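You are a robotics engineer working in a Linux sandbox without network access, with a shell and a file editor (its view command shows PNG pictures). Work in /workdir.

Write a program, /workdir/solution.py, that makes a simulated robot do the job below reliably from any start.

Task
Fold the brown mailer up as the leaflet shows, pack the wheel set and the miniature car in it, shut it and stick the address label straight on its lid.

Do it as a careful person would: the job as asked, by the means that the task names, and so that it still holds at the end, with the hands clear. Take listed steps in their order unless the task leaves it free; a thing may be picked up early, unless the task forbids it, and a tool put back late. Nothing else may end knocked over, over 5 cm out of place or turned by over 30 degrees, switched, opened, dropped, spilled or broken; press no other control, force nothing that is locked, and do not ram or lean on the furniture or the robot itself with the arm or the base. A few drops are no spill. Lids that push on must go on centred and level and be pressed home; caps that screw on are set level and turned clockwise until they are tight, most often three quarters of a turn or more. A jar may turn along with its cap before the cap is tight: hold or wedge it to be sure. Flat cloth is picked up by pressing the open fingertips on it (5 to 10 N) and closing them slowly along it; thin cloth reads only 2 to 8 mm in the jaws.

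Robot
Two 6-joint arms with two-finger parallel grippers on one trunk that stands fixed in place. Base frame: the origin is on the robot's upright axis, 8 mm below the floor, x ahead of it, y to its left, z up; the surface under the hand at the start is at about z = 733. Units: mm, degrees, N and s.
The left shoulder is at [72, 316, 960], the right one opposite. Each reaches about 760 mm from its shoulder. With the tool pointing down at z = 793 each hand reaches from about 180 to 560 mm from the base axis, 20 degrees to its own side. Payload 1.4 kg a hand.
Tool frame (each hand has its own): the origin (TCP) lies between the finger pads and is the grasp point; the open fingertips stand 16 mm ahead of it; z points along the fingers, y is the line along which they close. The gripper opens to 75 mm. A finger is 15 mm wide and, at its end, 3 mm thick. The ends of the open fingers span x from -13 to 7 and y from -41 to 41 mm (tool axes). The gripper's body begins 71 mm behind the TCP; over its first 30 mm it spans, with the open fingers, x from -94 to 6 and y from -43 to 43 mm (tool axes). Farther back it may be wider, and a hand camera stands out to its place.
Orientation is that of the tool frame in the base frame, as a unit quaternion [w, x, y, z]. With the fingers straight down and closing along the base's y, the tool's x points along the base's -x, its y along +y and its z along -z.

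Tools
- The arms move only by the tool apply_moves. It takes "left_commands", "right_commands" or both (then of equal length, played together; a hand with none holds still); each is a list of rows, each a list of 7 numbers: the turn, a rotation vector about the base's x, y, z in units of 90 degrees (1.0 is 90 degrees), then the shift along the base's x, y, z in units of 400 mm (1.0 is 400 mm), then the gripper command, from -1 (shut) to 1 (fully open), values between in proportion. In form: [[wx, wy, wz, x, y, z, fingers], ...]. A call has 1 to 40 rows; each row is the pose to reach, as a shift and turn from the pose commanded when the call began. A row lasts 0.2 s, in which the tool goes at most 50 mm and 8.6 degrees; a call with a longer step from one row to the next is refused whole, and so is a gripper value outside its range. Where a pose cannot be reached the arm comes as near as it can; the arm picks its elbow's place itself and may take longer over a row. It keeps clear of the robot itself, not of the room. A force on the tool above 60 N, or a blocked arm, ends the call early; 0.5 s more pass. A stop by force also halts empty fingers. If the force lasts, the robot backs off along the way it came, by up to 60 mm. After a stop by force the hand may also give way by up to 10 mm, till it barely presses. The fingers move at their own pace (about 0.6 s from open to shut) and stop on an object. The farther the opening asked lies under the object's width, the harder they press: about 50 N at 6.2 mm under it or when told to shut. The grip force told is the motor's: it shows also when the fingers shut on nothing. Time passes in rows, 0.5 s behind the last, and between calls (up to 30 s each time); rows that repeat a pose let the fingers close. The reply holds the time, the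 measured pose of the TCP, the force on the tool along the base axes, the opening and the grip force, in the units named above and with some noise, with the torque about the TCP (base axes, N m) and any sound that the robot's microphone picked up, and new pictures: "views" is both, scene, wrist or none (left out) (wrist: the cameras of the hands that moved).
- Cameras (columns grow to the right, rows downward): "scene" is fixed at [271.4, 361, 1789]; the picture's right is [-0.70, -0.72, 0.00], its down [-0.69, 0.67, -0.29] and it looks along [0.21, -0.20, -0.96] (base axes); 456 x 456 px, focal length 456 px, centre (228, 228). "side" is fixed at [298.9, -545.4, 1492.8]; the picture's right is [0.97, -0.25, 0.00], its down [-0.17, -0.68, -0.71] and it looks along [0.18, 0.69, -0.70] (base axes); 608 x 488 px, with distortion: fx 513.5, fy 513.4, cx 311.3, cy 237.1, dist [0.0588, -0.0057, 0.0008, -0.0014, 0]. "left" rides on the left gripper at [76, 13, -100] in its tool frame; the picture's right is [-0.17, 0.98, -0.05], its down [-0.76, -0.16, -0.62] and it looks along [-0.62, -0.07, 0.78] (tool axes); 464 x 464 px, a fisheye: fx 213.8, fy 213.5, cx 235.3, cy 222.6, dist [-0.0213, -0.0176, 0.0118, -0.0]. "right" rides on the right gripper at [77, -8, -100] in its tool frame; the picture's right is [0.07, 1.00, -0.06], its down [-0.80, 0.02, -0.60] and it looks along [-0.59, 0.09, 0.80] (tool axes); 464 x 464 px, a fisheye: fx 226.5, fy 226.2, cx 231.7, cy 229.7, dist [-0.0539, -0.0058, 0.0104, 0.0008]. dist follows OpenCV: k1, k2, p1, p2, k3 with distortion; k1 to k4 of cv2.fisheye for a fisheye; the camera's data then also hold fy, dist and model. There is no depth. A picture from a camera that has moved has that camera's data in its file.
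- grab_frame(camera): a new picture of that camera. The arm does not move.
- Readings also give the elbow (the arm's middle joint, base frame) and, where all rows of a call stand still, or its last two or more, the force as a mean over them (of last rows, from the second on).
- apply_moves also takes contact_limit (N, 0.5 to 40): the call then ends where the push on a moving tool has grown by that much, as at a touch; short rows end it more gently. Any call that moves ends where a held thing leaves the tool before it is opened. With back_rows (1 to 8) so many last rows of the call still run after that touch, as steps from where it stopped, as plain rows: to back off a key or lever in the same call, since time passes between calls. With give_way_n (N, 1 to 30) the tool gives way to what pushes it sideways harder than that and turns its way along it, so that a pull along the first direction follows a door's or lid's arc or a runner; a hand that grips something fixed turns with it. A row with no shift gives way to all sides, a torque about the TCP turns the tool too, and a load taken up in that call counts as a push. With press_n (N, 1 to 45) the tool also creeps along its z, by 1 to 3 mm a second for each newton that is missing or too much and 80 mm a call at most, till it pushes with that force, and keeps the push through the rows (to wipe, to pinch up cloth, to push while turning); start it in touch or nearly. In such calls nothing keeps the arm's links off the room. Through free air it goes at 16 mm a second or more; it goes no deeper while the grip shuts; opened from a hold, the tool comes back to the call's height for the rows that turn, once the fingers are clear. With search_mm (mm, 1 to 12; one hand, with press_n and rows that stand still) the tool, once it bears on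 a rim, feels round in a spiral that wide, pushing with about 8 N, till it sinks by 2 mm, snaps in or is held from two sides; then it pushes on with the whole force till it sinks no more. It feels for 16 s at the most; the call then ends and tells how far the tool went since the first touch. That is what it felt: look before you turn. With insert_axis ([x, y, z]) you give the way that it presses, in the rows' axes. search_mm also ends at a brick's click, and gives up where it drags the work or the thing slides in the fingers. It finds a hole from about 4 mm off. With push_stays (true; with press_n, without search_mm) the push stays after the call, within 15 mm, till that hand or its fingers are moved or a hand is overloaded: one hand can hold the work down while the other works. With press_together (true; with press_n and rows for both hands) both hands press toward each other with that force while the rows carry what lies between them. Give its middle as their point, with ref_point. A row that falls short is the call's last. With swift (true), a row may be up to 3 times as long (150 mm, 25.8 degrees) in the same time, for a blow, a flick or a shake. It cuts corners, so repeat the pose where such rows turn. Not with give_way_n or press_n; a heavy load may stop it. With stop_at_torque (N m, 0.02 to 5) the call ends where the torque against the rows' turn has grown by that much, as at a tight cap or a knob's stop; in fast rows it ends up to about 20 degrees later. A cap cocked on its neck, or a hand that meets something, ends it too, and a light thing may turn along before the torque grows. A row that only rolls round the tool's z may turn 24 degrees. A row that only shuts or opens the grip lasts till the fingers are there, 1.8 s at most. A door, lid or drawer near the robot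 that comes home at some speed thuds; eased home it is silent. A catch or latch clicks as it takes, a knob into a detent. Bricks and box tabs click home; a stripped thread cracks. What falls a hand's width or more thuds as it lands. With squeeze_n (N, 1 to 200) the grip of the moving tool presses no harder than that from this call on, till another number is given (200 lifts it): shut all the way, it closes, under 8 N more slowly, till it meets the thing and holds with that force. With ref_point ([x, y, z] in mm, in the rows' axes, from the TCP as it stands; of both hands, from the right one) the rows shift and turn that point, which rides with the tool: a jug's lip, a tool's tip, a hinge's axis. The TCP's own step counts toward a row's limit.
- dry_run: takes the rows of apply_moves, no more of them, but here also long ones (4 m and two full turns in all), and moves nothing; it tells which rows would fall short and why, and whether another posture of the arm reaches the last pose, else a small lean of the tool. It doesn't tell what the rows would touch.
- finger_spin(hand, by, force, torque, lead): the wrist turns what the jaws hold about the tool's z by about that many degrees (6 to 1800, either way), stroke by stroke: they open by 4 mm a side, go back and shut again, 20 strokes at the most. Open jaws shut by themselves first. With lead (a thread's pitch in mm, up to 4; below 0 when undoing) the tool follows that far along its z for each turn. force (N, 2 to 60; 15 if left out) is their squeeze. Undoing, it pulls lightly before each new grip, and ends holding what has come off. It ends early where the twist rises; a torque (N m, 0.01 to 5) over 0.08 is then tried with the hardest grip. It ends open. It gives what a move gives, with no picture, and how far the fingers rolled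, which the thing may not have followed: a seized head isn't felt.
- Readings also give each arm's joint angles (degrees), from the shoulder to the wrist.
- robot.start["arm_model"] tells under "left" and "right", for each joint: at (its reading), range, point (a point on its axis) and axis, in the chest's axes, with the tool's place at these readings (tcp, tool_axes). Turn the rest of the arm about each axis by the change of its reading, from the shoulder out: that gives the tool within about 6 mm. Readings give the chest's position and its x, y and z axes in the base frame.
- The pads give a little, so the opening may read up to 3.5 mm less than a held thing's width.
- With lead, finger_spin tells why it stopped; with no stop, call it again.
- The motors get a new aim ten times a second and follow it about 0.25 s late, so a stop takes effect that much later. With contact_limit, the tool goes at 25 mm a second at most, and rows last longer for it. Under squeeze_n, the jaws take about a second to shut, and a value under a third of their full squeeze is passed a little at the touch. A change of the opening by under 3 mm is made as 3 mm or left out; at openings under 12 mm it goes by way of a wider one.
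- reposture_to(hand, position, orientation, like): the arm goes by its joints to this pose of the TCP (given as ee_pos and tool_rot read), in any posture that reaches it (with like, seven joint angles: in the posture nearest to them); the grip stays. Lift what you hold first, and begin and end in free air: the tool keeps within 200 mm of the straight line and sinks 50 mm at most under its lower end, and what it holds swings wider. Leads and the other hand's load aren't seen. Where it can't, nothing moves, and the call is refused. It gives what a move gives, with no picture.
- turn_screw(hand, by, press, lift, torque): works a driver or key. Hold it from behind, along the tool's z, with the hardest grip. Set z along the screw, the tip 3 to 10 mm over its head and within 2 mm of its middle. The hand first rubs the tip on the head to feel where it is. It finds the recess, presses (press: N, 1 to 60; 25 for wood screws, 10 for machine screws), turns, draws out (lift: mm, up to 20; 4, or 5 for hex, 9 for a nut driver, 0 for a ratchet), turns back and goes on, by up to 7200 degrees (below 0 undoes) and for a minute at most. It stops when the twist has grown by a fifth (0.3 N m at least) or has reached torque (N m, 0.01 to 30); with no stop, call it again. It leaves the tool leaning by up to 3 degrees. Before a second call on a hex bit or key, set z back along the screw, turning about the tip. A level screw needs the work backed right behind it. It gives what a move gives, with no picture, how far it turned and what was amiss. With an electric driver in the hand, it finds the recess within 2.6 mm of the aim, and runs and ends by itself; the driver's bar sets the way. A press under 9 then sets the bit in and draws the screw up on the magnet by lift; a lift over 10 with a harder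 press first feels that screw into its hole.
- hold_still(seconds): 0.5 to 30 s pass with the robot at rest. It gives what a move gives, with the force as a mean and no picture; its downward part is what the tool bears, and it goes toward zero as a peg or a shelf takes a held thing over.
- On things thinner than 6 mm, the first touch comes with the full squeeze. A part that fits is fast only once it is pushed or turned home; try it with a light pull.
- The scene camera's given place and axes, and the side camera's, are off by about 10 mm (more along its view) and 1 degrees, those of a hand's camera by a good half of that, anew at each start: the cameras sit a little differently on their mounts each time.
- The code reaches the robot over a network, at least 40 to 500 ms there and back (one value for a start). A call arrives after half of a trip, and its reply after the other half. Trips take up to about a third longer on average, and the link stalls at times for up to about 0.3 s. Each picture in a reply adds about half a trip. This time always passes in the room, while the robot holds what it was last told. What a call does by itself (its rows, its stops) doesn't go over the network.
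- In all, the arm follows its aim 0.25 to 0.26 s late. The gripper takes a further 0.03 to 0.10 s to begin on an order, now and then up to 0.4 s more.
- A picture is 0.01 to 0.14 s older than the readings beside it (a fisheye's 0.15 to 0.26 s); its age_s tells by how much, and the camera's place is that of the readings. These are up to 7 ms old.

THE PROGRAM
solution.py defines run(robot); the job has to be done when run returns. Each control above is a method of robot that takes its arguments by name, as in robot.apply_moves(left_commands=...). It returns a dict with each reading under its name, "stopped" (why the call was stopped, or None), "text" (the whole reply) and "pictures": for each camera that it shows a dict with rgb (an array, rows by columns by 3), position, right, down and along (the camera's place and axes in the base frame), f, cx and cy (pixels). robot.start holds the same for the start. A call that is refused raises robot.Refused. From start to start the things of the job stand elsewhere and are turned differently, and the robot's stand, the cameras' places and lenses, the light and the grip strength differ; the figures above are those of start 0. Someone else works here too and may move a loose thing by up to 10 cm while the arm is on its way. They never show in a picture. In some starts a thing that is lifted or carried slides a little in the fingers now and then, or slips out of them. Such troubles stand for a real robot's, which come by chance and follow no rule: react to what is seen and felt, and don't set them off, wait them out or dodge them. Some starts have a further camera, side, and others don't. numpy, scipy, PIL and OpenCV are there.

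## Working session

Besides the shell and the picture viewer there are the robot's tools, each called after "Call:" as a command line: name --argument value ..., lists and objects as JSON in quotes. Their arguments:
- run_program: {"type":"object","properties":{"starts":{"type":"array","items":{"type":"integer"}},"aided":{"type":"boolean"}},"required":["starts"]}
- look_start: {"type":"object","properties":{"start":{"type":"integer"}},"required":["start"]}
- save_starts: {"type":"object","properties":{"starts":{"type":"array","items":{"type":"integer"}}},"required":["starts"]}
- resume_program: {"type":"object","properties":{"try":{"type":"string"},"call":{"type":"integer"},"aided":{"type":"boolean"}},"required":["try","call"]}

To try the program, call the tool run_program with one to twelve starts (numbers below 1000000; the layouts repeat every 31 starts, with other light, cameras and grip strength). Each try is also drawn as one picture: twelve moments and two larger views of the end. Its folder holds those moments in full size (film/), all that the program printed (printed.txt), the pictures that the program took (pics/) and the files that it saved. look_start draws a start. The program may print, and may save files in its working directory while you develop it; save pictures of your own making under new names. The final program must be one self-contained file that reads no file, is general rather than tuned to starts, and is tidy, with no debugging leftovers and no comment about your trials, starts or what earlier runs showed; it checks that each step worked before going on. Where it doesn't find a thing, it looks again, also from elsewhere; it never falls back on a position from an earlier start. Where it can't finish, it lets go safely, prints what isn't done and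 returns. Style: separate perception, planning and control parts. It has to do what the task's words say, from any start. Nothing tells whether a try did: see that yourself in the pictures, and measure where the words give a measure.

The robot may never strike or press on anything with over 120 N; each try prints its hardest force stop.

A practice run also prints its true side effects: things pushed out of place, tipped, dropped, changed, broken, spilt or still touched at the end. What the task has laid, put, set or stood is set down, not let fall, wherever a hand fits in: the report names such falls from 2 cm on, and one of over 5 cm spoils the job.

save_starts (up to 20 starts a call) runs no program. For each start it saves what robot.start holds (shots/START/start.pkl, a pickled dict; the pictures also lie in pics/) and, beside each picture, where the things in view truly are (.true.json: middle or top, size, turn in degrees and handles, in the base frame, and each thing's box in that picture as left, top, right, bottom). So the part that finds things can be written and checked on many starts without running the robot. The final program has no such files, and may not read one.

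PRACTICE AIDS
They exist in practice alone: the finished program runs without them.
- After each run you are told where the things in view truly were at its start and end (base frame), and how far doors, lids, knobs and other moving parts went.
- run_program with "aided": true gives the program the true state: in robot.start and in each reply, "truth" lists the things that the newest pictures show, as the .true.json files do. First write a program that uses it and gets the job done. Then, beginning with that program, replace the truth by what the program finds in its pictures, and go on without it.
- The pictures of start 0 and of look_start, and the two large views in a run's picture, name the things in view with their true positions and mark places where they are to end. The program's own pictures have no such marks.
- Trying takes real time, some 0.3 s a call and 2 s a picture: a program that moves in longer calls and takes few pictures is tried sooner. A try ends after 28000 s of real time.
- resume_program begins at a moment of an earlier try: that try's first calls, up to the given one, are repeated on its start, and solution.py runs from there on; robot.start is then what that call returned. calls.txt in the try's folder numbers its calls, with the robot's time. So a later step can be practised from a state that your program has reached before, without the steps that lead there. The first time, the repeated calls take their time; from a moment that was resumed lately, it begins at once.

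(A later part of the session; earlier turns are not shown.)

```bash
cd /workdir && cat src/52_folds.py
```

```text
# =====================================================================================================
# Planning: the folds, as moves in the mailer's frame
#
# The long walls are folded with the lid toward the left arm, all the rest with the lid away from the robot.
# A crease keeps about two thirds of a bend that is held for some seconds, so each panel is taken far past its place.
# =====================================================================================================

CROSSWISE, FACING = 0.0, -90.0
NEAR_END, NEAR_SIDE = (-1, 0), (0, -1)
DWELL = 25
OVER_LID = pointing(Z, X, (-10, 0)).R


def spring(stiffness, angle, radius):
    """Force with which a panel pushes back, that far from its crease."""
    return stiffness * np.radians(np.clip(angle, 0, 0.42 * max(angle, 0) + 7)) / radius


def beside_long_wall(hand):
    return Move(hand, [Step(pointing((-30, 250 * SIDE[hand], 170), NEAR_END, (-10, 20 * SIDE[hand])), 0)], FAST)


def beside_end(hand, distance=230):
    return Move(hand, [Step(pointing((distance * END[hand], -40, 150), NEAR_SIDE, (15 * END[hand], -15)), 0)], FAST)


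def hold_down(hand, spot, camera, lean, force, grip=0, height=40, level=0.0):
    tip = pointing((*spot, level), camera, lean)
    tip.p[2] += CARD / 2 + np.abs(tip.R[2, :2]) @ (7, grip / 2 + 2.4)
    return [Move(hand, [Step(tip.shifted(height * Z), grip)], FAST), Move(hand, [tip.shifted(8 * Z)], BRISK),
            Move(hand, [tip, Step(tip, grip, -force * Z)], rest=1)]


def prise(hand, panel):
    """One finger holds the card down just inside a crease; the other takes the panel by its edge and rolls it up."""
    end = END[hand]
    crease, outward, width, camera, lean = {
        'flap': (FLAP_HINGE * Y, Y, FLAP_EDGE - FLAP_HINGE, NEAR_END, (-10, 0)),
        'front': (vec(-45, -HALF_DEPTH, 0), -Y, 63.1, NEAR_END, (-24, 0)),
        'inner': (end * TOP_HINGE * X, end * X, INNER_EDGE - TOP_HINGE, NEAR_SIDE, (0, -22))}[panel]
    span, wide = min(width + 6.4, OPEN), min(width + 14, OPEN)

    def at(roll, grip, down=0.0, inward=0.0, out=0.0, up=0.0):
        rolled = turn(np.cross(outward, Z) * (roll - 2.3))
        axes = rolled @ pointing(Z, camera, lean).R
        tip = crease + (out - 6.4) * outward + (CARD / 2 + up + 7 * abs(axes[2, 0])) * Z + rolled @ outward * span / 2
        return Step(Pose(tip, axes), grip, -inward * outward - down * Z)

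    return [Move(hand, [at(-4, span, out=7, up=90)], FAST), Move(hand, [at(-4, span, out=7, up=20)], BRISK),
            Move(hand, [at(-4, span, out=7, up=5), at(-4, span, 2, out=7, up=5)], rest=1),
            Move(hand, [at(-4, span, 1.5, 3 if panel == 'inner' else 1.5, up=5)], CREEP, rest=1),
            Move(hand, [at(0, span, 3, 2), at(2, span, 30, 3)], rest=1),
            Move(hand, [at(roll, 0, 30) for roll in np.linspace(3, 44, 6)], snap=True, squeeze_n=9),
            Move(hand, [at(roll, 0, 30) for roll in (34, 24, 15)]),
            Move(hand, [at(15, wide, 10), at(15, wide, 5, out=3)], rest=2, snap=True, squeeze_n=FULL_SQUEEZE),
            Move(hand, [at(15, wide, out=3, up=5), at(15, wide, out=10, up=15), at(5, wide, out=10, up=90)], BRISK)]


def on_long_wall(outward, u, angle, radius, lean, push=1.0):
    """Shut fingers against the outside of the back or front wall."""
    along, inward = vec(0, outward * cos(angle), sin(angle)), vec(0, -outward * sin(angle), cos(angle))
    tip = vec(u, outward * HALF_DEPTH, 0) + radius * along - inward * (0, 4, 3)
    return Step(pointing(tip, NEAR_END, (0, outward * lean)), 0, push * spring(170, angle, radius) * inward)


def overfold(hand, u, sweep, effort):
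    outward, first_lean, lean = SIDE[hand], sweep[0][2], sweep[-1][2]
    pressed = Step(on_long_wall(outward, u, 151, 47, lean - 5).pose, 0, effort * vec(0, -7 * outward, -16))
    back = [on_long_wall(outward, u, angle, 47, np.interp(angle, [60, 145], [first_lean, lean]), 0) for angle in (145, 130, 110, 90, sweep[0][0] - 5)]
    return [Move(hand, [on_long_wall(outward, u, *place) for place in sweep]), Move(hand, [pressed], rest=DWELL), Move(hand, back)]


def take_flap():
    def under(angle, grip, lean, radius=42):
        finger = vec(-30, FLAP_HINGE + radius * cos(angle), radius * sin(angle))
        return Step(pointing(finger + vec(0, -cos(lean), sin(lean)) * max(grip - CARD, 0) / 2, NEAR_END, (0, lean)), grip)

    outside = under(5, 36, 45, 70)
    return [Move(LEFT, [Step(outside.pose.shifted(40 * Z), 36)], FAST),
            Move(LEFT, [outside, under(7, 36, 45), under(25, 28, 48), under(38, 22, 52)]), Move(LEFT, [under(38, 0, 52)], rest=2)]


def swing_lid():
    """Raises the back wall by the flap, with lid and wall drawn taut, so that only the wall's own crease bends."""
    def at(angle, taut=1.0):
        along, lean = vec(0, cos(angle), sin(angle)), np.interp(angle, [0, 40, 130], [52, 50, 10]) if taut else 10
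        tip = vec(-30, HALF_DEPTH, 0) + 166 * along + 42 * vec(0, sin(lean), cos(lean))
        return Step(pointing(tip, NEAR_END, (0, lean)), 0, taut * (6 * along + spring(170, angle, 120) * np.cross(X, along)))

    last = at(80, 0).pose
    return [Move(LEFT, [at(angle) for angle in range(0, 141, 10)], BRISK, rest=DWELL),
            Move(LEFT, [at(angle, 0) for angle in range(130, 79, -10)], BRISK), Move(LEFT, [Step(last, 50)], rest=2),
            Move(LEFT, [last.shifted(60 * Z), last.shifted((0, 130, 50))], BRISK)]


def set_back_wall(effort):
    sweep = ((60, 47, 55, 0), (75, 45, 52, 0), (90, 45, 42, 0.4), (110, 45, 35, 0.8), (130, 45, 30), (140, 45, 25))
    return [Move(LEFT, [on_long_wall(1, -20, 40, 130, 45, 0), on_long_wall(1, -20, 45, 75, 55, 0)], FAST),
            *overfold(LEFT, -20, sweep, effort), beside_long_wall(LEFT)]


def set_front_wall(effort):
    """The wall is raised at its near end, where the leaning hand has room, and bent over beyond the hand that holds the floor."""
    outside = [pointing((-70, -HALF_DEPTH - out, w), NEAR_END, (0, -45)) for out, w in ((78, 40), (73, 4), (58, 4))]
    up = [on_long_wall(-1, -70, *place) for place in ((20, 54, 55), (35, 50, 60), (50, 47, 55), (70, 45, 45), (90, 45, 40), (80, 45, 40, 0))]
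    sweep = ((80, 45, 40, 0), (90, 45, 40), (110, 45, 40), (125, 45, 40), (140, 45, 40))
    return [Move(RIGHT, [Step(outside[0], 0)], FAST), Move(RIGHT, outside[1:] + up), *overfold(RIGHT, 45, sweep, effort),
            beside_long_wall(RIGHT)]


def grip_front_wall(hand, u=45, w=36, lean=25, force=10):
    """The hand comes in from the front, leaning out of the way of a flap that overhangs the box."""
    end = END[hand]

    def at(aside, v, up, forward):
        return pointing((end * (u + aside), v, w + up), (end, 0), (end * lean, forward))

    tip = at(0, -HALF_DEPTH, 0, 2)
    return [Move(hand, [Step(at(60, -100, 70, -20), 40), at(5, -62, 48, -22)], FAST), Move(hand, [at(0, -50, 2, -18), tip], BRISK),
            Move(hand, [Step(tip, 0)], rest=3, squeeze_n=FULL_SQUEEZE), Move(hand, [Step(tip, 0, -force * Z)])]


def grip_end_wall(hand):
    tip = pointing((85 * END[hand], -5, 35), NEAR_SIDE, (0, -25))
    return [Move(hand, [Step(tip.shifted((0, -15, 55)), 36)], FAST), Move(hand, [tip], BRISK),
            Move(hand, [Step(tip, 0)], rest=3, squeeze_n=25), Move(hand, [Step(tip, 0, -12 * Z)])]


def fold_ear(hand, wall):
    end, outward = END[hand], {'front': -1, 'back': 1}[wall]
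    leans = {'front': ((15, 15, 15, 15), (-30, -17, -10, 5)), 'back': ((30, 25, 20, 10), (5, -12, -20, -30))}[wall]

    def at(angle, radius=38, push=1.0, up=0.0):
        behind = vec(end * sin(angle), outward * cos(angle), 0)
        tip = vec(end * (EAR_HINGE + radius * cos(angle)), outward * (55 - radius * sin(angle)), 16 + up)
        lean = [np.interp(angle, [0, 60, 90, 150], values) for values in leans] * vec(end, 1)
        return Step(pointing(tip + behind * (CARD / 2 + np.abs(behind) @ (7, 2.4, 0)), (-end, -0.27), lean), 0,
                    -push * spring(57, angle, radius) * behind)

    return [Move(hand, [at(0, 100, up=70), at(-50, 70, up=60)], FAST), Move(hand, [at(-50, 50)], BRISK),
            Move(hand, [at(angle) for angle in range(-45, 91, 15)]), Move(hand, [at(angle) for angle in range(105, 166, 15)], rest=DWELL),
            Move(hand, [at(angle, push=0) for angle in range(150, 89, -15)]), Move(hand, [at(90, push=0, up=65)], BRISK)]


def draw_walls_in(hand):
    """Folding the ears has eased the long walls outward; the fingers draw them back by the tops of the ears."""
    def at(angle, force=0.0, up=0.0):
        v, w = HALF_DEPTH + 64.5 * cos(angle + 35.5), 64.5 * sin(angle + 35.5) + 5 + up
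        return Step(pointing((64 * END[hand], 0, w), (-END[hand], 0), (44 * END[hand], 0)), min(OPEN, 2 * v - 2), -force * Z)

    return [Move(hand, [Step(pointing((130 * END[hand], -20, 110), (-END[hand], 0), (35 * END[hand], 0)), 60), at(79, up=25)], FAST),
            Move(hand, [at(79), at(79, 8)], rest=2), Move(hand, [at(84, 8), at(88, 8)], CREEP, rest=3),
            Move(hand, [at(92, 8), at(96, 8)], CREEP, rest=3), Move(hand, [at(96), at(96, up=45)])]


def on_end_wall(hand, out, w, lean, span=0.0, push=(0, 0), tilt=1.0):
    """One finger so far outside an end of the floor and so high, the other one a span farther out."""
    end = END[hand]
    leaning = turn(end * lean * Y)
    axes = leaning @ pointing(Z, NEAR_SIDE, (0, -20 - 27 * tilt)).R
    tip = vec(end * (HALF_LENGTH + out), 38 * tilt - 8, w) + leaning @ (end * span / 2, 0, 0)
    return Step(Pose(tip, axes), span, (end * push[0], 0, push[1]))


def astride_end_wall(hand, span=0.0, force=0.0, lean=0.0, up=0.0):
    """The fingers on both sides of the doubled wall, lightly against it or a span apart, and the palm on its top."""
    width = max(span, 9.7)
    step = on_end_wall(hand, 2 - width * cos(lean), 20 + up + width * sin(lean), lean, width)
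    return Step(step.pose, max(span, 8.2), -force * Z, behind=74)


def roll_end_wall(hand, lying):
    """Raises the outer wall, from flat or from half up, and leads the inner wall down over the ears."""
    def between(inner, outer, push=(0, 0)):
        across = vec(*outer) - inner
        return on_end_wall(hand, *inner, -bearing(across), min(OPEN, np.hypot(*across)), push)

    under = [on_end_wall(hand, *place, tilt=0) for place in ((145, 45, 30), (140, 4, 30), (124, 4, 30), (114, 12, 37), (106, 24, 46))]
    up = [on_end_wall(hand, out, w, lean, 0, (-w / 150, out / 150), tilt)
          for out, w, lean, tilt in ((96, 44, 53, 0.1), (78, 68, 60, 0.3), (50, 90, 62, 0.7), (12, 103, 60, 1))]
    over = []
    for angle in range(15, 106, 15):
        out, w, radius = (np.interp(angle, [0, 90, 135], values) for values in ((4, 2, -2), (68, 66, 68), (40, 36, 39)))
        outer = np.interp(angle, [15, 45, 135], [25, 8, 4]), np.interp(angle, [15, 90, 135], [50, 30, 15])
        over.append(between((out - radius * sin(angle), w + radius * cos(angle)), outer, (-2 * cos(angle), -2 * sin(angle))))
    over += [between((-34, 48), (3, 20), (1, -2)), between((-28, 38), (3, 18), (2, -3))]
    over += [astride_end_wall(hand, span, 3, lean) for span, lean in ((34, 30), (30, 20), (28, 10), (28, 0))]
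    path = under + up + over if lying else [between((50, 90), (80, 22)), between((0, 98), (30, 30))] + over[2:]
    return [Move(hand, path[:1], FAST), Move(hand, path[1:], rest=2)]


def square_end_wall(hand):
    """The palm bends the top strip square; a slanting strip wedges on the ears."""
    apart = astride_end_wall(hand, 28, 3)
    return [Move(hand, [apart], rest=2, squeeze_n=FULL_SQUEEZE), Move(hand, [astride_end_wall(hand, 28, 26)], rest=DWELL),
            Move(hand, [apart], rest=1)]


def squeeze_end_wall(hand):
    return [Move(hand, [astride_end_wall(hand, force=3)], rest=5, snap=True, squeeze_n=10)]


def ease_end_wall(hand, up):
    """The tabs jam on the floor unless the fingers draw the inner wall up a little as they squeeze it."""
    return [Move(hand, [astride_end_wall(hand, up=up)], rest=3, squeeze_n=min(50, 8 + 4 * up))]


def loosen_on_end_wall(hand):
    return [Move(hand, [astride_end_wall(hand, span, 3)], rest=3, snap=True, squeeze_n=FULL_SQUEEZE) for span in (12.5, 0)]


def press_end_wall(hand, force):
    """The palm presses the wall down, so that its tabs enter the floor; the fingers only guide it, and at last let it slide."""
    light, hard, free = astride_end_wall(hand, 0, 10), astride_end_wall(hand, 0, force), astride_end_wall(hand, 12.5, force)
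    path = [light] * 3 + [light.toward(hard, 0.7)] * 4 + [hard] * 8 + [free] * 6 + [astride_end_wall(hand, 12.5, 10)]
    return [Move(hand, path, rest=2, brief=True)]


def leave_end_wall(hand):
    free = [pointing((u * END[hand], v, w), NEAR_SIDE, (0, -25)) for u, v, w in ((80, -10, 40), (85, -25, 95))]
    return [Move(hand, [astride_end_wall(hand, 40)], rest=2), Move(hand, free, BRISK)]


def flap_hinge(lid):
    return vec(0, HALF_DEPTH, HEIGHT) + (FLAP_HINGE - LID_HINGE) * vec(0, -sin(lid), cos(lid))


def on_flap(turned, lid, grip=0.0, out=0.0):
    """The left hand, from the end of the box, on the flap that is turned forward from upright."""
    return Step(Pose(flap_hinge(lid), turn(turned * X)) @ pointing((-35 - out, 0, 32 + 0.7 * out), X, (-55, 0)), grip)


def crease_flap(lid, flap):
    """Leaves the lid upright. The flap is bent no more than needed, since its spring holds the lid shut."""
    bend = np.linspace((lid + flap, lid), (86, -38), 9)
    return [Move(LEFT, [on_flap(lid + flap, lid, 50, out=100)], FAST), Move(LEFT, [on_flap(lid + flap, lid, 50)], BRISK),
            Move(LEFT, [on_flap(lid + flap, lid)], rest=3), Move(LEFT, [on_flap(*angles) for angles in bend], BRISK, rest=DWELL),
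            Move(LEFT, [on_flap(80, lid) for lid in (-20, -5, 8)], BRISK), Move(LEFT, [on_flap(78, -2), on_flap(78, -2, 50)], rest=2),
            Move(LEFT, [on_flap(78, -2, 50, out=110)], BRISK), Move(LEFT, [on_flap(5, 0, OPEN, out=130)], FAST)]


def raise_lid(start, flap):
    """Shut fingers lead the half open lid back by the edge of its flap."""
    def at(lid, ahead=0.0, up=0.0):
        edge = flap_hinge(lid) + (FLAP_EDGE - FLAP_HINGE) * vec(0, -sin(lid + flap), cos(lid + flap))
        return Step(pointing(edge + (-15, 3 - ahead, up - 24), X, (-10, -15)), 0)

    return [Move(LEFT, [at(start, 30, 70)], FAST), Move(LEFT, [at(start, 30)], BRISK),
            Move(LEFT, [at(lid) for lid in np.linspace(start, -30, 8)], rest=DWELL), Move(LEFT, [at(5, 30), at(5, 30, 50)])]


def crease_wing(hand):
    """One finger sweeps the wing round to the lid, at first well ahead since the box gives way; then the other backs the lid."""
    end = END[hand]

    def at(angle, push=1.0, out=0.0, radius=41):
        u, v = WING_HINGE + radius * cos(angle) + 4 * sin(angle) + out, HALF_DEPTH - radius * sin(angle) + 4 * cos(angle)
        span = OPEN if angle < 90 else min(OPEN, np.interp(angle, [90, 110], [75, 56]) - v)
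        force = push * (spring(110, angle, radius) + np.interp(angle, [0, 15, 60, 105], [0, 5, 5, 0]))
        return Step(pointing((end * u, v + span / 2, 123 + 0.6 * out), (-end, 0), (55 * end, 0)), span,
                    (-end * force * sin(angle), -force * max(cos(angle), 0), 0))

    return [Move(hand, [at(-20, out=60)], FAST), Move(hand, [at(-20)], BRISK), Move(hand, [at(angle) for angle in range(0, 91, 15)]),
            Move(hand, [at(angle) for angle in (*range(100, 161, 10), 165)], rest=DWELL),
            Move(hand, [at(angle, 0) for angle in range(150, 89, -15)]), Move(hand, [at(90, 0, out=90)], BRISK)]


def on_lid(lid):
    """A point on the outside of the lid, and its normal."""
    normal = vec(0, cos(lid), sin(lid))
    return flap_hinge(lid) + 45 * vec(0, sin(lid), -cos(lid)) + CARD / 2 * normal - 15 * X, normal


def tuck_flap_in(start, flap_at_rest):
    """Astride the flap's crease the left hand bends the flap down; then it lowers the lid till the flap is behind the front wall."""
    def astride(lid, flap, radius, slack=0.0, down=3.0, up=0.0):
        (behind, normal), along = on_lid(lid), vec(0, -sin(lid + flap), cos(lid + flap))
        on_the_flap = flap_hinge(lid) + radius * along - CARD / 2 * np.cross(X, along) - 15 * X
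        leaning = turn(max(-12, bearing((behind - on_the_flap)[1:])) * X)
        span = min(OPEN, (behind - on_the_flap) @ normal / (leaning[:, 1] @ normal) + slack)
        return Step(Pose(on_the_flap + leaning[:, 1] * span / 2 + up * Z, leaning @ OVER_LID), span,
                    down * np.cross(normal, X) - (not slack) * np.interp(lid, [20, 64], [2.4, 3.4]) * normal)

    above, touching = (astride(start, np.clip(flap_at_rest, 50, 75), 42, 20, 0, up) for up in (30, 0))
    return [Move(LEFT, [Step(pointing((-170, -20, 230), X, (-30, 0)), OPEN), above], FAST),
            Move(LEFT, [touching, astride(start + 3, 85, 42, 18, 1.5), astride(8, 105, 42, 12, 2.5), astride(12, 120, 42, 6)]),
            Move(LEFT, [astride(*place) for place in ((20, 120, 42), (35, 120, 42), (50, 120, 40), (64, 118, 36), (74, 110, 30, 0, 2))])]


def over_lid(lid, lean, force, span=OPEN):
    (point, normal), leaning = on_lid(lid), turn(lean * X)
    return Step(Pose(point - leaning[:, 1] * span / 2, leaning @ OVER_LID), span, -force * normal)


def press_lid():
    return [Move(LEFT, [over_lid(78, 14, 4, 54), over_lid(80, 3, 4.5)], rest=2),
            Move(LEFT, [over_lid(85, 5, 5), over_lid(90, 10, 6)], CREEP, rest=3), Move(LEFT, [over_lid(90, 10, 20)], rest=10)]


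def leave_lid():
    return [Move(LEFT, [over_lid(90, 10, 0), over_lid(80, 10, 0)], CREEP), Move(LEFT, [over_lid(80, 10, 0).pose.shifted(80 * Z)], BRISK)]


HOLD_FOR_LID = hold_down(RIGHT, (10, -20), NEAR_END, (0, -52), 35)
HOLD_FOR_BACK_WALL = hold_down(RIGHT, (-10, -46), NEAR_END, (0, -54), 25, height=12)
HOLD_FOR_FRONT_WALL = [Move(LEFT, [pointing((-50, v, w), NEAR_END, (-10, 0)) for v, w in ((130, 270), (-15, 265), (-15, 100))], FAST),
                       *hold_down(LEFT, (-50, 14), NEAR_END, (-12, -2), 45, height=50)]
HOLD_FOR_EARS = hold_down(RIGHT, (150, -15), NEAR_SIDE, (0, -22), 28, grip=40, height=80)
HOLD_FOR_ROLLING = hold_down(RIGHT, (45, -15), NEAR_SIDE, (20, -24), 20, height=80)
HOLD_BY_RIGHT_RIM = hold_down(RIGHT, (82.5, -25), NEAR_SIDE, (45, -5), 18, level=HEIGHT - CARD)
HOLD_BY_LEFT_WALL = grip_end_wall(LEFT)
HOLD_BY_FRONT_WALL = {hand: grip_front_wall(hand) for hand in HANDS}
GRIP_FOR_TURNING = grip_front_wall(LEFT, u=30, w=32, lean=14, force=1)
```

```bash
cd /workdir && sed -n 1,330p src/70_job.py
```

```text
# =====================================================================================================
# The job: looking and moving
# =====================================================================================================

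class Worker:
    """Knows the arms and what has been seen so far; looks at things and plays moves."""

    def __init__(self, robot):
        self.robot, self.arms = robot, Arms(robot)
        self.calibration, self.palettes = Calibration(), {}
        self.mailer, self.table, self.goods = None, None, {}
        self.hold, self.pinch = None, None

    @property
    def table_height(self):
        return self.mailer.pose.p[2] if self.mailer else USUAL_TABLE_HEIGHT

    def play(self, moves, frame=None):
        for move in moves:
            self.arms.move({move.hand: [step.within(frame or self.mailer.pose) for step in move.steps]}, **move.options)
            if self.arms[move.hand].tip.gap(self.arms[move.hand].aim)[0] > (40 if move.steps[-1].push.any() else 25):
                raise Mishap('the %s hand did not get to its place' % move.hand)

    def retire(self, *hands):
        self.arms.move({hand: [Step(resting(hand, self.table_height), 0)] for hand in hands}, FAST)

    def let_go(self, hand, height=95, grip=None):
        """Eases off, opens to the given width and rises to that height over the table."""
        pose = self.arms[hand].aim
        self.arms.move({hand: [pose, Step(pose, grip)]}, SLOW, rest=2 if grip else 0, squeeze_n=FULL_SQUEEZE)
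        if pose.p[2] < self.table_height + height:
            self.arms.move({hand: [Pose((*pose.p[:2], self.table_height + height), pose.R)]}, BRISK)

    def take_hold(self, moves):
        """Holds the mailer in this way, unless it is held so already."""
        if self.hold is not moves:
            self.release_hold()
            self.play(moves)
            self.hold = moves

    def release_hold(self, height=95):
        """A hand that presses rises to that height; one that grips opens and leaves the way it came."""
        hold, self.hold = self.hold, None
        if hold and any('squeeze_n' in move.options for move in hold):
            hand, way_in = hold[0].hand, hold[0].steps + hold[1].steps
            self.let_go(hand, 0, way_in[0].grip)
            self.play([Move(hand, way_in[::-1], BRISK)], self.arms[hand].aim @ way_in[-1].pose.inverse())
        elif hold:
            self.let_go(hold[0].hand, height)
        if hold and height > 90:
            self.arms.settle(hold[0].hand)

    @staticmethod
    def tries(complaint, count=3):
        yield from range(count)
        raise Failure(complaint)

    @contextmanager
    def guarded(self):
        """After a mishap both hands come clear, so that the step can be looked at and tried again."""
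        try:
            yield
        except Mishap as mishap:
            print('Backing off:', mishap)
            self.come_clear()

    def come_clear(self):
        """Both hands stop pushing where they are, open, rise (over the lid, if they are near it) and retire."""
        holder = self.hold[0].hand if self.hold else RIGHT
        with suppress(Mishap):
            self.arms.move({hand: [self.arms[hand].tip] for hand in HANDS}, SLOW)
        for hand in (OTHER[holder], holder):
            with suppress(Mishap):
                if hand == holder:
                    self.release_hold(0)
            with suppress(Mishap):
                near_lid = self.mailer and self.mailer.angles.get('back', 0) > 30 and self.mailer.pose.gap(self.arms[hand].tip)[0] < 280
                has_label = hand == RIGHT and self.pinch
                self.let_go(hand, 250 if near_lid else 130, None if has_label else min(OPEN, self.arms[hand].width + 25))
        for hand in HANDS + HANDS[:1]:
            with suppress(Mishap):
                self.retire(hand)
                self.arms.settle(hand)

    def look(self, views):
        """Takes the hands to these poses and gives their pictures."""
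        if any(self.arms[hand].in_doubt for hand in views):
            self.arms.move({hand: [pose] for hand, pose in views.items()}, FAST)
            for hand in views:
                self.arms.settle(hand)
        reply = self.arms.move({hand: [Step(pose, 0)] for hand, pose in views.items()}, FAST, rest=2, views='wrist')
        return [self.picture(hand, reply) for hand in views]

    def picture(self, hand, reply=None):
        if not reply or hand not in reply['pictures']:
            reply = self.robot.grab_frame(camera=hand)
        return Picture(reply['pictures'][hand], self.arms[hand])

    def look_down_at(self, hand, target, distance, lean=15):
        homeward = unit((arm_foot(hand) - target)[:2])
        return self.look({hand: viewing(self.arms[hand].errors, target, distance, homeward, -lean * homeward)})[0]

    def inspect(self, hands, target, expected=None, spread=25):
        """Measures the mailer anew; the panels in `expected` have been bent to about these angles."""
        expected = expected or {}
        before = {name: int(self.mailer.angles.get(name, 0)) for name in expected}
        ranges = {name: (min(before[name], angle - spread), max(before[name], angle + spread)) for name, angle in expected.items()}
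        leans = ((-18, 28), (4, 46)) if expected else ((-15, 28),)
        guess, fits = self.mailer.folded(expected), []
        for attempt in self.tries('the mailer could not be made out', 4):
            pictures = []
            for ahead, aside in leans:
                pictures += self.look({hand: viewing(self.arms[hand].errors, guess.pose @ target, 210 + 20 * attempt, -X,
                                                     (ahead - 6 * attempt, (aside - 4 * attempt) * SIDE[hand])) for hand in hands})
            fits.append(self.fit(pictures, guess, ranges))
            best = max(fits, key=lambda fit: fit.agreement)
            if best.good and (best.agreement > 0.62 - 0.06 * attempt or not guess.angles):
                self.mailer = best.mailer
                return self.mailer.angles
            guess = Mailer(best.mailer.pose, guess.angles)

    def fit(self, pictures, expected, ranges):
        return MailerFit(pictures, self.palettes, self.table, expected, ranges)

    def sight_blank(self, picture):
        """A sighting of the flat blank, near where it is thought to be or else anywhere; None if it doesn't show."""
        for search in (False, True) if picture.hand in self.palettes else (True,):
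            blank = search_blank(picture, self.table_height) if search else self.mailer
            palette = self.palettes.get(picture.hand) or Palette(picture, blank)
            sighting = Sighting(picture, palette, blank)
            if sighting.good:
                self.palettes[picture.hand], self.mailer = palette, blank
                return sighting
        return None

    def find_blank(self):
        for hand, x, y in ((RIGHT, 440, 20), (LEFT, 460, 180), (RIGHT, 420, -160), (LEFT, 560, 60)):
            self.retire(OTHER[hand])
            if self.sight_blank(self.look_down_at(hand, vec(x, y, self.table_height), 300)):
                return
        raise Failure('the flat mailer was not found')

    def calibrate(self, views, distance):
        """Looks at the flat blank from many sides; this tells the errors of the arms and where it lies."""
        for _ in self.tries('the pictures of the flat mailer do not agree'):
            pictures, sightings = [], []
            for hand in (RIGHT, LEFT):
                self.retire(OTHER[hand])
                for view in calibration_views(self.arms[hand].errors, self.mailer, views, distance):
                    with self.guarded():
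                        pictures += self.look({hand: view})
                        sightings.append(self.sight_blank(pictures[-1]))
            shift = self.calibration.add(self.mailer.pose, [sighting for sighting in sightings if sighting])
            if shift:
                break
            self.find_blank()
        self.mailer = Mailer(self.calibration.places[-1])
        for hand in HANDS:
            self.arms[hand].recalibrate(self.calibration.errors[hand])
        for picture in pictures:
            picture.pose = picture.posture.camera_pose(self.calibration.errors[picture.hand])
        for thing in [self.table, self.table.feeder, *self.goods.values()] if self.table else ():
            thing.pose = shift @ thing.pose
        return pictures

    def locate_feeder(self, near):
        for attempt in self.tries('the label feeder was not found', 4):
            spot = near + ((0, 0, 0), (0, 0, 0), (80, -120, 0), (-60, -150, 0))[attempt]
            picture = self.look_down_at(RIGHT, spot + FEEDER_SIZE[2] * Z, 200 if attempt else 170)
            feeder, score = search_feeder([picture], self.palettes, spot, 260)
            if score > 0.45:
                return feeder

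    def locate_label(self):
        """The label on the feeder, or None."""
        for distance in (90, 120, 150):
            if not self.pinch:
                self.table.feeder = self.locate_feeder(self.table.feeder.pose.p)
            guess = self.table.feeder.pose @ Pose(LABEL_ON_FEEDER)
            label, share = fit_label(self.look_down_at(RIGHT, guess.p, distance, 0), guess)
            if share > 0.5:
                return label
        return None

    def sight_label(self, expected):
        """The label against its place on the lid, or None; seen from over the middle, a bend doesn't seem a skew."""
        for view in islice((view for view in LABEL_VIEWS if self.arms.can_reach(LEFT, self.mailer.pose @ view)), 3):
            picture, = self.look({LEFT: self.mailer.pose @ view})
            fit = self.fit([picture], self.mailer, {})
            place = (fit.mailer if fit.good else self.mailer).pose @ LABEL_PLACE
            label, share = fit_label(picture, place @ expected)
            print('label', difference(place @ expected, label), share)
            if share > 0.55:
                return place.inverse() @ label
        return None

    def locate_good(self, name):
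        """Looks closely at where a good was last seen, and round the left of the table if it isn't there."""
        spots = [self.table.pose @ spot for spot in ((130, -150, 0), (360, -150, 0), (130, -400, 0), (360, -400, 0), (200, -600, 0))]
        spots = ([self.goods[name].pose.p] if name in self.goods else []) + spots
        for _ in self.tries('the %s was not found' % name, len(spots)):
            spot = spots.pop(0)
            height = 280 if np.linalg.norm(spot - self.mailer.pose.p) < 240 and self.mailer.angles else 170
            good = find_good(name, self.look_down_at(LEFT, spot, height), self.palettes[LEFT], self.table, spot, 250)
            if good:
                self.goods[name] = good
                if np.linalg.norm(good.pose.p - spot) < 60:
                    return good
                spots.insert(0, good.pose.p)


# =====================================================================================================
# The job: its steps
# =====================================================================================================

class Job(Worker):
    def __init__(self, robot):
        super().__init__(robot)
        self.loads, self.stations, self.quarter_turn = {}, {}, []

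    def survey(self):
        self.find_blank()
        pictures = self.calibrate(FIRST_VIEWS, 250)
        pictures.append(self.look_down_at(LEFT, self.mailer.pose.p + (40, 300, 0), 260))
        feeder = self.locate_feeder(search_feeder(pictures, self.palettes, self.mailer.pose.p + (60, -350, 0), 320)[0].pose.p)
        self.table = find_table(pictures, self.palettes, self.mailer, feeder)
        self.plan()
        for name in PACKING_PLACES:
            for picture in pictures[::-1]:
                good = find_good(name, picture, self.palettes[picture.hand], self.table, self.table.pose @ (230, -250, 0), 330)
                if good:
                    self.goods[name] = good
                    break
            else:
                self.locate_good(name)

    def plan(self):
        places = [level_pose(x, y, self.table_height, yaw) @ LABEL_PLACE for x, y, yaw in ((430, 80, FACING), (460, 140, FACING + 10))]
        self.loads = workloads(plan_pinch(self.arms[RIGHT].errors, self.table.feeder.pose @ Pose(LABEL_ON_FEEDER), places))
        self.stations = plan_stations(self.loads, self.table)
        self.quarter_turn = plan_turn(Mailer(self.stations['long walls'], WALLS_UP), self.stations[LEFT], self.table)

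    def others(self, name):
        return [good for other, good in self.goods.items() if other != name]

    def pick_up(self, name):
        """Takes a good in the left hand and lifts it a little."""
        reserve = JOINT_RESERVE
        for _ in self.tries('the %s could not be picked up' % name, 6):
            good = self.locate_good(name)
            grasp = plan_grasp(self.arms[LEFT].errors, good, self.others(name), reserve)
            with self.guarded():
                if not grasp:
                    self.play(rake(good), Pose())
                    continue
                self.play(take_good(grasp), Pose())
                if self.arms[LEFT].width > 0.5 * good.size[1]:
                    self.arms.move({LEFT: [grasp.pose.shifted(15 * Z)]}, SLOW, carrying=True)
                    return grasp
                self.let_go(LEFT, grip=grasp.opening)
            reserve += 1

    def carry(self, grasp, path, goal):
        """Carries the held good along a path and sets it down; where the way is barred, it is put back."""
        hand = self.arms[LEFT]
        try:
            self.play(lower_good(path, goal), Pose())
        except Mishap:
            if hand.width < 10:
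                raise
            passed, goal = path[:np.argmin([hand.tip.gap(pose)[0] for pose in path])], grasp.pose
            aloft = Pose((*hand.tip.p[:2], self.table_height + 100), hand.tip.R)
            self.play(lower_good([aloft, *passed[::-1], goal.shifted(20 * Z)], goal), Pose())
        self.play(leave_good(goal, hand.width), Pose())

    def swept(self, route=()):
        """Where on the table the mailer or a hand will pass, or a good would be out of reach behind the lid."""
        hulls = [self.stations[name] @ load.hull[load.hull[:, 2] < 35] for name, load in self.loads.items()]
        hulls += [pose @ (scale * FLAT_OUTLINE) for pose in route for scale in (1, 0.4)]
        hulls += [pose @ FLAT_OUTLINE[np.abs(FLAT_OUTLINE[:, 1]) < 60] for pose in self.quarter_turn]
        return cKDTree(np.vstack(hulls + [self.stations['packing'] @ BEHIND_THE_LID])[:, :2])

    def parked(self, name, swept, grasp=None):
        return plan_parking(self.arms[LEFT].errors, self.goods[name], self.others(name), swept, self.table, grasp)

    def park(self, name, grasp, swept):
        parked = self.parked(name, swept, grasp)
        with self.guarded():
            self.carry(grasp, [pose.shifted(28 * Z) for pose in (grasp.pose, parked.pose @ grasp.hold)], parked.pose @ grasp.hold)
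            self.goods[name] = parked

    def clear_the_way(self, route):
        """Sets aside the goods that lie in the way, if there is a better place for them."""
        def room(good):
            return swept.query(good.footprint()[:, :2])[0].min()

        swept = self.swept(route)
        for _ in range(4):
            blocking = [name for name, good in self.goods.items() if room(good) < min(14, room(self.parked(name, swept)) - 8)]
            if not blocking:
                return
            name = min(blocking, key=lambda name: np.linalg.norm(self.goods[name].pose.p - arm_foot(LEFT)))
            self.retire(RIGHT)
            self.park(name, self.pick_up(name), swept)
            self.locate_good(name)

    def is_at(self, station, lenience):
        """Whether the mailer stands about as well as at a station."""
        load, goal = self.loads[station], self.stations[station]
        goal.p[2] = self.table_height
        return (np.all(self.mailer.pose.gap(goal) < vec(15, 4) * lenience)
                or load.cost(self.mailer.pose, self.table) < load.cost(goal, self.table) + 2 * lenience)

    def slide_blank(self):
        lenience = 1.0
        for _ in self.tries('the flat mailer could not be slid into place', 12):
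            if self.is_at('long walls', lenience):
                break
            lenience += 0.5 * self.is_at('long walls', 3)
            strokes = plan_strokes(self.mailer.pose, self.stations['long walls'], self.table)
            self.clear_the_way([pose for _, route in strokes for pose in route])
            with self.guarded():
                self.stroke(*strokes[0])
            self.inspect(HANDS, BALANCE_POINT)
        self.clear_the_way([self.mailer.pose])
        self.calibrate(WORKING_VIEWS, 210)

    def stroke(self, cage, route):
```

```bash
cd /workdir && sed -n 331,620p src/70_job.py
```

```text
        """The fingertips feel for the table and then barely press on it, so that they slide freely."""
        def both(speed, *stops, **options):
            paths = {hand: [cage.step(hand, pose, felt[hand] + w, *more) for pose, w, *more in stops] for hand in HANDS}
            return self.arms.move(paths, speed, **options)

        def feel():
            return {hand: np.clip(self.arms[hand].tip.p[2] - self.table_height, -8, 6) for hand in HANDS}

        def strayed(pose):
            return np.any(self.mailer.pose.gap(pose) > vec(25, 12))

        self.inspect(HANDS, BALANCE_POINT)
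        if strayed(route[0]):
            return
        pose, felt = self.mailer.pose, dict.fromkeys(HANDS, 0.0)
        both(FAST, (pose, 100, 10), (pose, 30, 10))
        both(SLOW, (pose, 0, 10), (pose, -4, 10, 3), rest=2)
        felt = feel()
        both(CREEP, (pose, -4, 10), (pose, -4, 0), rest=1)
        for start in range(1, len(route), 5):
            poses, felt = route[start:start + 5], feel()
            reply, pose = both(SLOW, *[(pose, -4, 0) for pose in poses], rest=2, views='wrist'), poses[-1]
            fit = self.fit([self.picture(hand, reply) for hand in HANDS], Mailer(pose), {})
            self.mailer = fit.mailer if fit.good else Mailer(pose)
            if strayed(pose) or not fit.good:
                break
        both(SLOW, (pose, 2, 3), (pose, 20, 5))
        both(FAST, (pose, 120, 10))

    def prise_up(self, hand, panel, name, target, hold=None):
        for _ in self.tries('the %s could not be bent up' % name, 4):
            if self.mailer.angles.get(name, 0) > 8:
                return
            with self.guarded():
                if hold:
                    self.take_hold(hold)
                self.inspect([hand], target)
                self.play(prise(hand, panel))
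            self.inspect([hand], target, {name: 16}, spread=16)

    def prise_edges(self):
        for hand, panel, target in ((LEFT, 'flap', (0, 150, 0)), (RIGHT, 'front', (0, -40, 0))):
            self.retire(OTHER[hand])
            self.prise_up(hand, panel, panel, target)

    def fold_back_wall(self):
        self.play([beside_long_wall(LEFT)])
        for attempt in self.tries('the back wall does not stay up', 4):
            with self.guarded():
                if self.mailer.angles.get('back', 0) < 55:
                    self.take_hold(HOLD_FOR_LID)
                    self.inspect([LEFT], (0, 150, 0))
                    self.play(take_flap())
                    if self.arms[LEFT].width < CARD / 4:
                        raise Mishap('the fingers missed the flap')
                    self.play(swing_lid())
                    self.release_hold(12)
                self.take_hold(HOLD_FOR_BACK_WALL)
                self.play(set_back_wall(1 + 0.3 * attempt))
                self.release_hold()
            angle = self.inspect(HANDS, (0, 50, 40), {'back': 88, 'lid': 0, 'flap': -10, 'left back ear': -25, 'right back ear': -25})['back']
            self.play([beside_long_wall(LEFT)])
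            if angle > 85 - attempt:
                return

    def fold_front_wall(self):
        self.play([beside_long_wall(RIGHT)])
        for attempt in self.tries('the front wall does not stay up', 4):
            with self.guarded():
                self.take_hold(HOLD_FOR_FRONT_WALL)
                self.play(set_front_wall(1 + 0.3 * attempt))
            if self.inspect([RIGHT], (0, -110, 20), {'front': 88, 'left front ear': -25, 'right front ear': -25})['front'] > 85 - attempt:
                return

    def bring_to(self, station, lenience=1.0):
        """Slides the box by its front wall; tells whether that was needed."""
        goal = self.stations[station]
        for attempt in self.tries('the mailer could not be moved into place', 5):
            if self.is_at(station, lenience + attempt / 3):
                return attempt > 0
            with self.guarded():
                self.release_hold()
                self.retire(RIGHT)
                if self.mailer.angles.get('flap', 0) > 30:
                    self.play([beside_end(LEFT)])
                self.take_hold(GRIP_FOR_TURNING)
                held = GRIP_FOR_TURNING[-1].steps[-1]
                self.arms.move({LEFT: [held.within(pose) for pose in plan_turn(self.mailer, goal, self.table)]}, BRISK, rest=1)
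                self.mailer = Mailer(goal, self.mailer.angles)
                self.release_hold()
            self.inspect(HANDS, (0, 0, 30))

    def fold_ears(self, hand, hold):
        target = (60 * END[hand], 0, 20)
        self.prise_up(hand, 'inner', hand + ' inner', (100 * END[hand], 0, 10), hold)
        for _ in self.tries('the %s ears do not stay in' % hand):
            loose = [wall for wall in ('back', 'front') if self.mailer.angles['%s %s ear' % (hand, wall)] < 60]
            if not loose:
                return
            self.bring_to(hand, 3)
            with self.guarded():
                self.take_hold(hold)
                for wall in loose:
                    self.play(fold_ear(hand, wall))
            self.inspect([hand], target, {'%s %s ear' % (hand, wall): 95 for wall in loose}, spread=10)

    def fold_left_ears(self):
        self.bring_to(LEFT)
        self.play([beside_end(LEFT)])
        self.fold_ears(LEFT, HOLD_FOR_EARS)
        self.take_hold(HOLD_FOR_EARS)
        self.play(draw_walls_in(LEFT) + [beside_end(LEFT)])

    def roll_left_wall(self):
        self.lock_end_wall(LEFT, HOLD_FOR_ROLLING)

    def fold_right_ears(self):
        self.bring_to(RIGHT)
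        self.release_hold()
        self.play([beside_end(RIGHT)])
        self.fold_ears(RIGHT, HOLD_BY_LEFT_WALL)

    def roll_right_wall(self):
        self.lock_end_wall(RIGHT, HOLD_BY_LEFT_WALL)

    def lock_end_wall(self, hand, hold):
        panels = [hand + ' ' + panel for panel in ('outer', 'top', 'inner')]
        for _ in self.tries('the %s end wall does not lock' % hand, 4):
            if self.mailer.angles.get(panels[0], 0) > 80:
                return
            self.bring_to(hand, 3)
            self.arms.sounds = ''
            with self.guarded():
                self.take_hold(hold)
                self.inspect([hand], (100 * END[hand], 0, 10))
                self.play(roll_end_wall(hand, lying=self.mailer.angles.get(panels[0], 0) < 25))
                self.press_tabs_home(hand)
                self.play(leave_end_wall(hand))
            if 'click' in self.arms.sounds:
                self.mailer = self.mailer.folded(dict.fromkeys(held_by_tabs(hand), 89.5))
                self.inspect([hand], (70 * END[hand], 0, 20))
            else:
                self.inspect([hand], (100 * END[hand], 0, 20), dict(zip(panels, (52, 36, 68))), 20)

    def press_tabs_home(self, hand):
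        for force in (42, 46, 50, 50):
            self.play(squeeze_end_wall(hand))
            for up in range(2, 15, 2):
                if self.arms[hand].width > 10.2:
                    self.play(ease_end_wall(hand, up))
            if self.arms[hand].squeeze > 14:
                self.play(loosen_on_end_wall(hand))
            self.play(press_end_wall(hand, force) + square_end_wall(hand))
            if 'click' in self.arms.sounds:
                return

    def pack(self):
        self.release_hold()
        self.bring_to('packing')
        self.retire(RIGHT)
        for _ in self.tries('the goods could not be packed', 8):
            self.inspect([LEFT], (-20, 0, 20))
            if self.bring_to('packing', 3):
                self.retire(RIGHT)
            picture, = self.look({LEFT: self.mailer.pose @ pointing((55, -15, 135), -X, (-10, -12))})
            seen = {name: find_inside(name, picture, self.palettes[LEFT], self.mailer) for name in PACKING_PLACES}
            outside = [name for name, u in seen.items() if u is None]
            self.play([beside_end(LEFT)])
            if not outside:
                return
            self.goods = {name: self.goods[name] for name in outside if name in self.goods}
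            usual = PACKING_PLACES[outside[0]]
            self.pack_good(outside[0], -usual if any(u and u * usual > 0 for u in seen.values()) else usual)

    def pack_good(self, name, u):
        grasp, box = self.pick_up(name), self.mailer.pose
        if not grasp.fits_box:
            return self.park(name, grasp, self.swept())
        inside = packing_pose(u, grasp)
        with self.guarded():
            self.carry(grasp, [box @ pose for pose in way_into_box(box.inverse() @ grasp.pose, inside)], box @ inside)

    def crease_lid(self):
        """Bends the tuck flap and the wings about square to the upright lid."""
        bent = {'lid': 0, 'flap': int(self.mailer.angles['flap'])}
        for _ in self.tries('the flap and the wings do not stay bent', 8):
            angles = self.inspect(HANDS, (0, 0, 60), bent)
            slack = [hand for hand in HANDS if angles.get(hand + ' wing', 0) < 80]
            if angles['flap'] < 45:
                hand, moves, bent = LEFT, crease_flap(self.mailer.lid_lean, angles['flap']), {'lid': 0, 'flap': 65}
            elif slack:
                hand, moves, bent = slack[0], crease_wing(slack[0]), {'lid': 0, slack[0] + ' wing': 92}
            else:
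                return
            self.bring_to('packing', 3)
            with self.guarded():
                self.play([beside_end(hand), beside_end(OTHER[hand])])
                self.take_hold(HOLD_BY_FRONT_WALL[OTHER[hand]])
                self.play(moves)
                self.release_hold()

    def shut(self):
        """A lid that is ajar is pressed down again; one that has sprung half open is raised and tucked in anew."""
        for attempt in self.tries('the lid does not stay shut', 5):
            with self.guarded():
                if 25 < self.mailer.lid_lean < 70:
                    self.work_on_lid(raise_lid(self.mailer.lid_lean, self.mailer.angles['flap']))
                    self.crease_lid()
                if self.mailer.lid_lean < 70:
                    self.bring_to('closing')
                    self.work_on_lid(tuck_flap_in(self.mailer.lid_lean, self.mailer.angles['flap']) + press_lid())
                else:
                    self.work_on_lid([Move(LEFT, [Step(Pose((-15, -35, 130), OVER_LID), 56)], FAST)] + press_lid())
                self.play(leave_lid())
            self.inspect(HANDS, (0, 0, 40), {'lid': 90, 'flap': 90})
            if self.mailer.lid_lean > 87 - 3 * attempt:
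                return

    def work_on_lid(self, moves):
        self.play([beside_end(hand) for hand in HANDS])
        self.take_hold(HOLD_BY_RIGHT_RIM)
        self.play(moves)
        self.release_hold(130)

    def stick_label(self):
        """Holds the label square over the lid, lays it down and pins its far end."""
        for attempt in range(3):
            if attempt or not self.pinch:
                self.peel_label()
            self.inspect([LEFT], (0, 0, 40))
            self.play(BESIDE_LABEL)
            if self.square_label(self.mailer.pose @ LABEL_PLACE):
                break
        self.play(self.pinch.lay() + PIN_LABEL, self.mailer.pose @ LABEL_PLACE)

    def peel_label(self):
        """Takes the label from the feeder, unless it has come off already."""
        self.retire(LEFT)
        label = self.locate_label()
        if label:
            pinch = plan_pinch(self.arms[RIGHT].errors, label, [self.mailer.pose @ LABEL_PLACE])
            self.play(pinch.peel(), label)
            self.pinch = pinch
        elif not self.pinch:
            raise Failure('there is no label on the feeder')

    def square_label(self, place):
        """Tells whether the label is in the fingers."""
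        for attempt in range(4):
            self.play(self.pinch.show(), place)
            seen = self.sight_label(self.pinch.shown)
            if not seen:
                return attempt > 0
            if self.pinch.correct(seen) < 1:
                break
        return True

    def smooth_label(self):
        place, pinch, self.pinch = self.mailer.pose @ LABEL_PLACE, self.pinch, None
        self.play(pinch.leave() if pinch else [], place)
        self.let_go(LEFT)
        self.retire(RIGHT)
        self.play(SMOOTH_LABEL, place)
        seen = self.sight_label(Pose())
        if not seen or abs(seen.yaw) > 4:
            raise Failure('the label does not lie straight on the lid')

    STEPS = {survey: 'finding the things', slide_blank: 'laying the flat mailer out', prise_edges: 'lifting its edges',
             fold_back_wall: 'the back wall', fold_front_wall: 'the front wall', fold_left_ears: 'the left ears',
             roll_left_wall: 'the left end wall', fold_right_ears: 'the right ears', roll_right_wall: 'the right end wall',
             pack: 'packing the goods', crease_lid: 'bending the flap and the wings', shut: 'shutting the lid',
             stick_label: 'sticking the label on', smooth_label: 'smoothing the label down straight'}

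    def do(self, step):
        for _ in self.tries('the arms were stopped again and again'):
            with self.guarded():
                return step(self)


def run(robot):
    job = Job(robot)
    undone = dict(Job.STEPS)
    try:
        for step in Job.STEPS:
            job.do(step)
            del undone[step]
    except Failure as failure:
        print('Stopped: %s. Not done: %s.' % (failure, ', '.join(undone.values())))
    job.come_clear()
```

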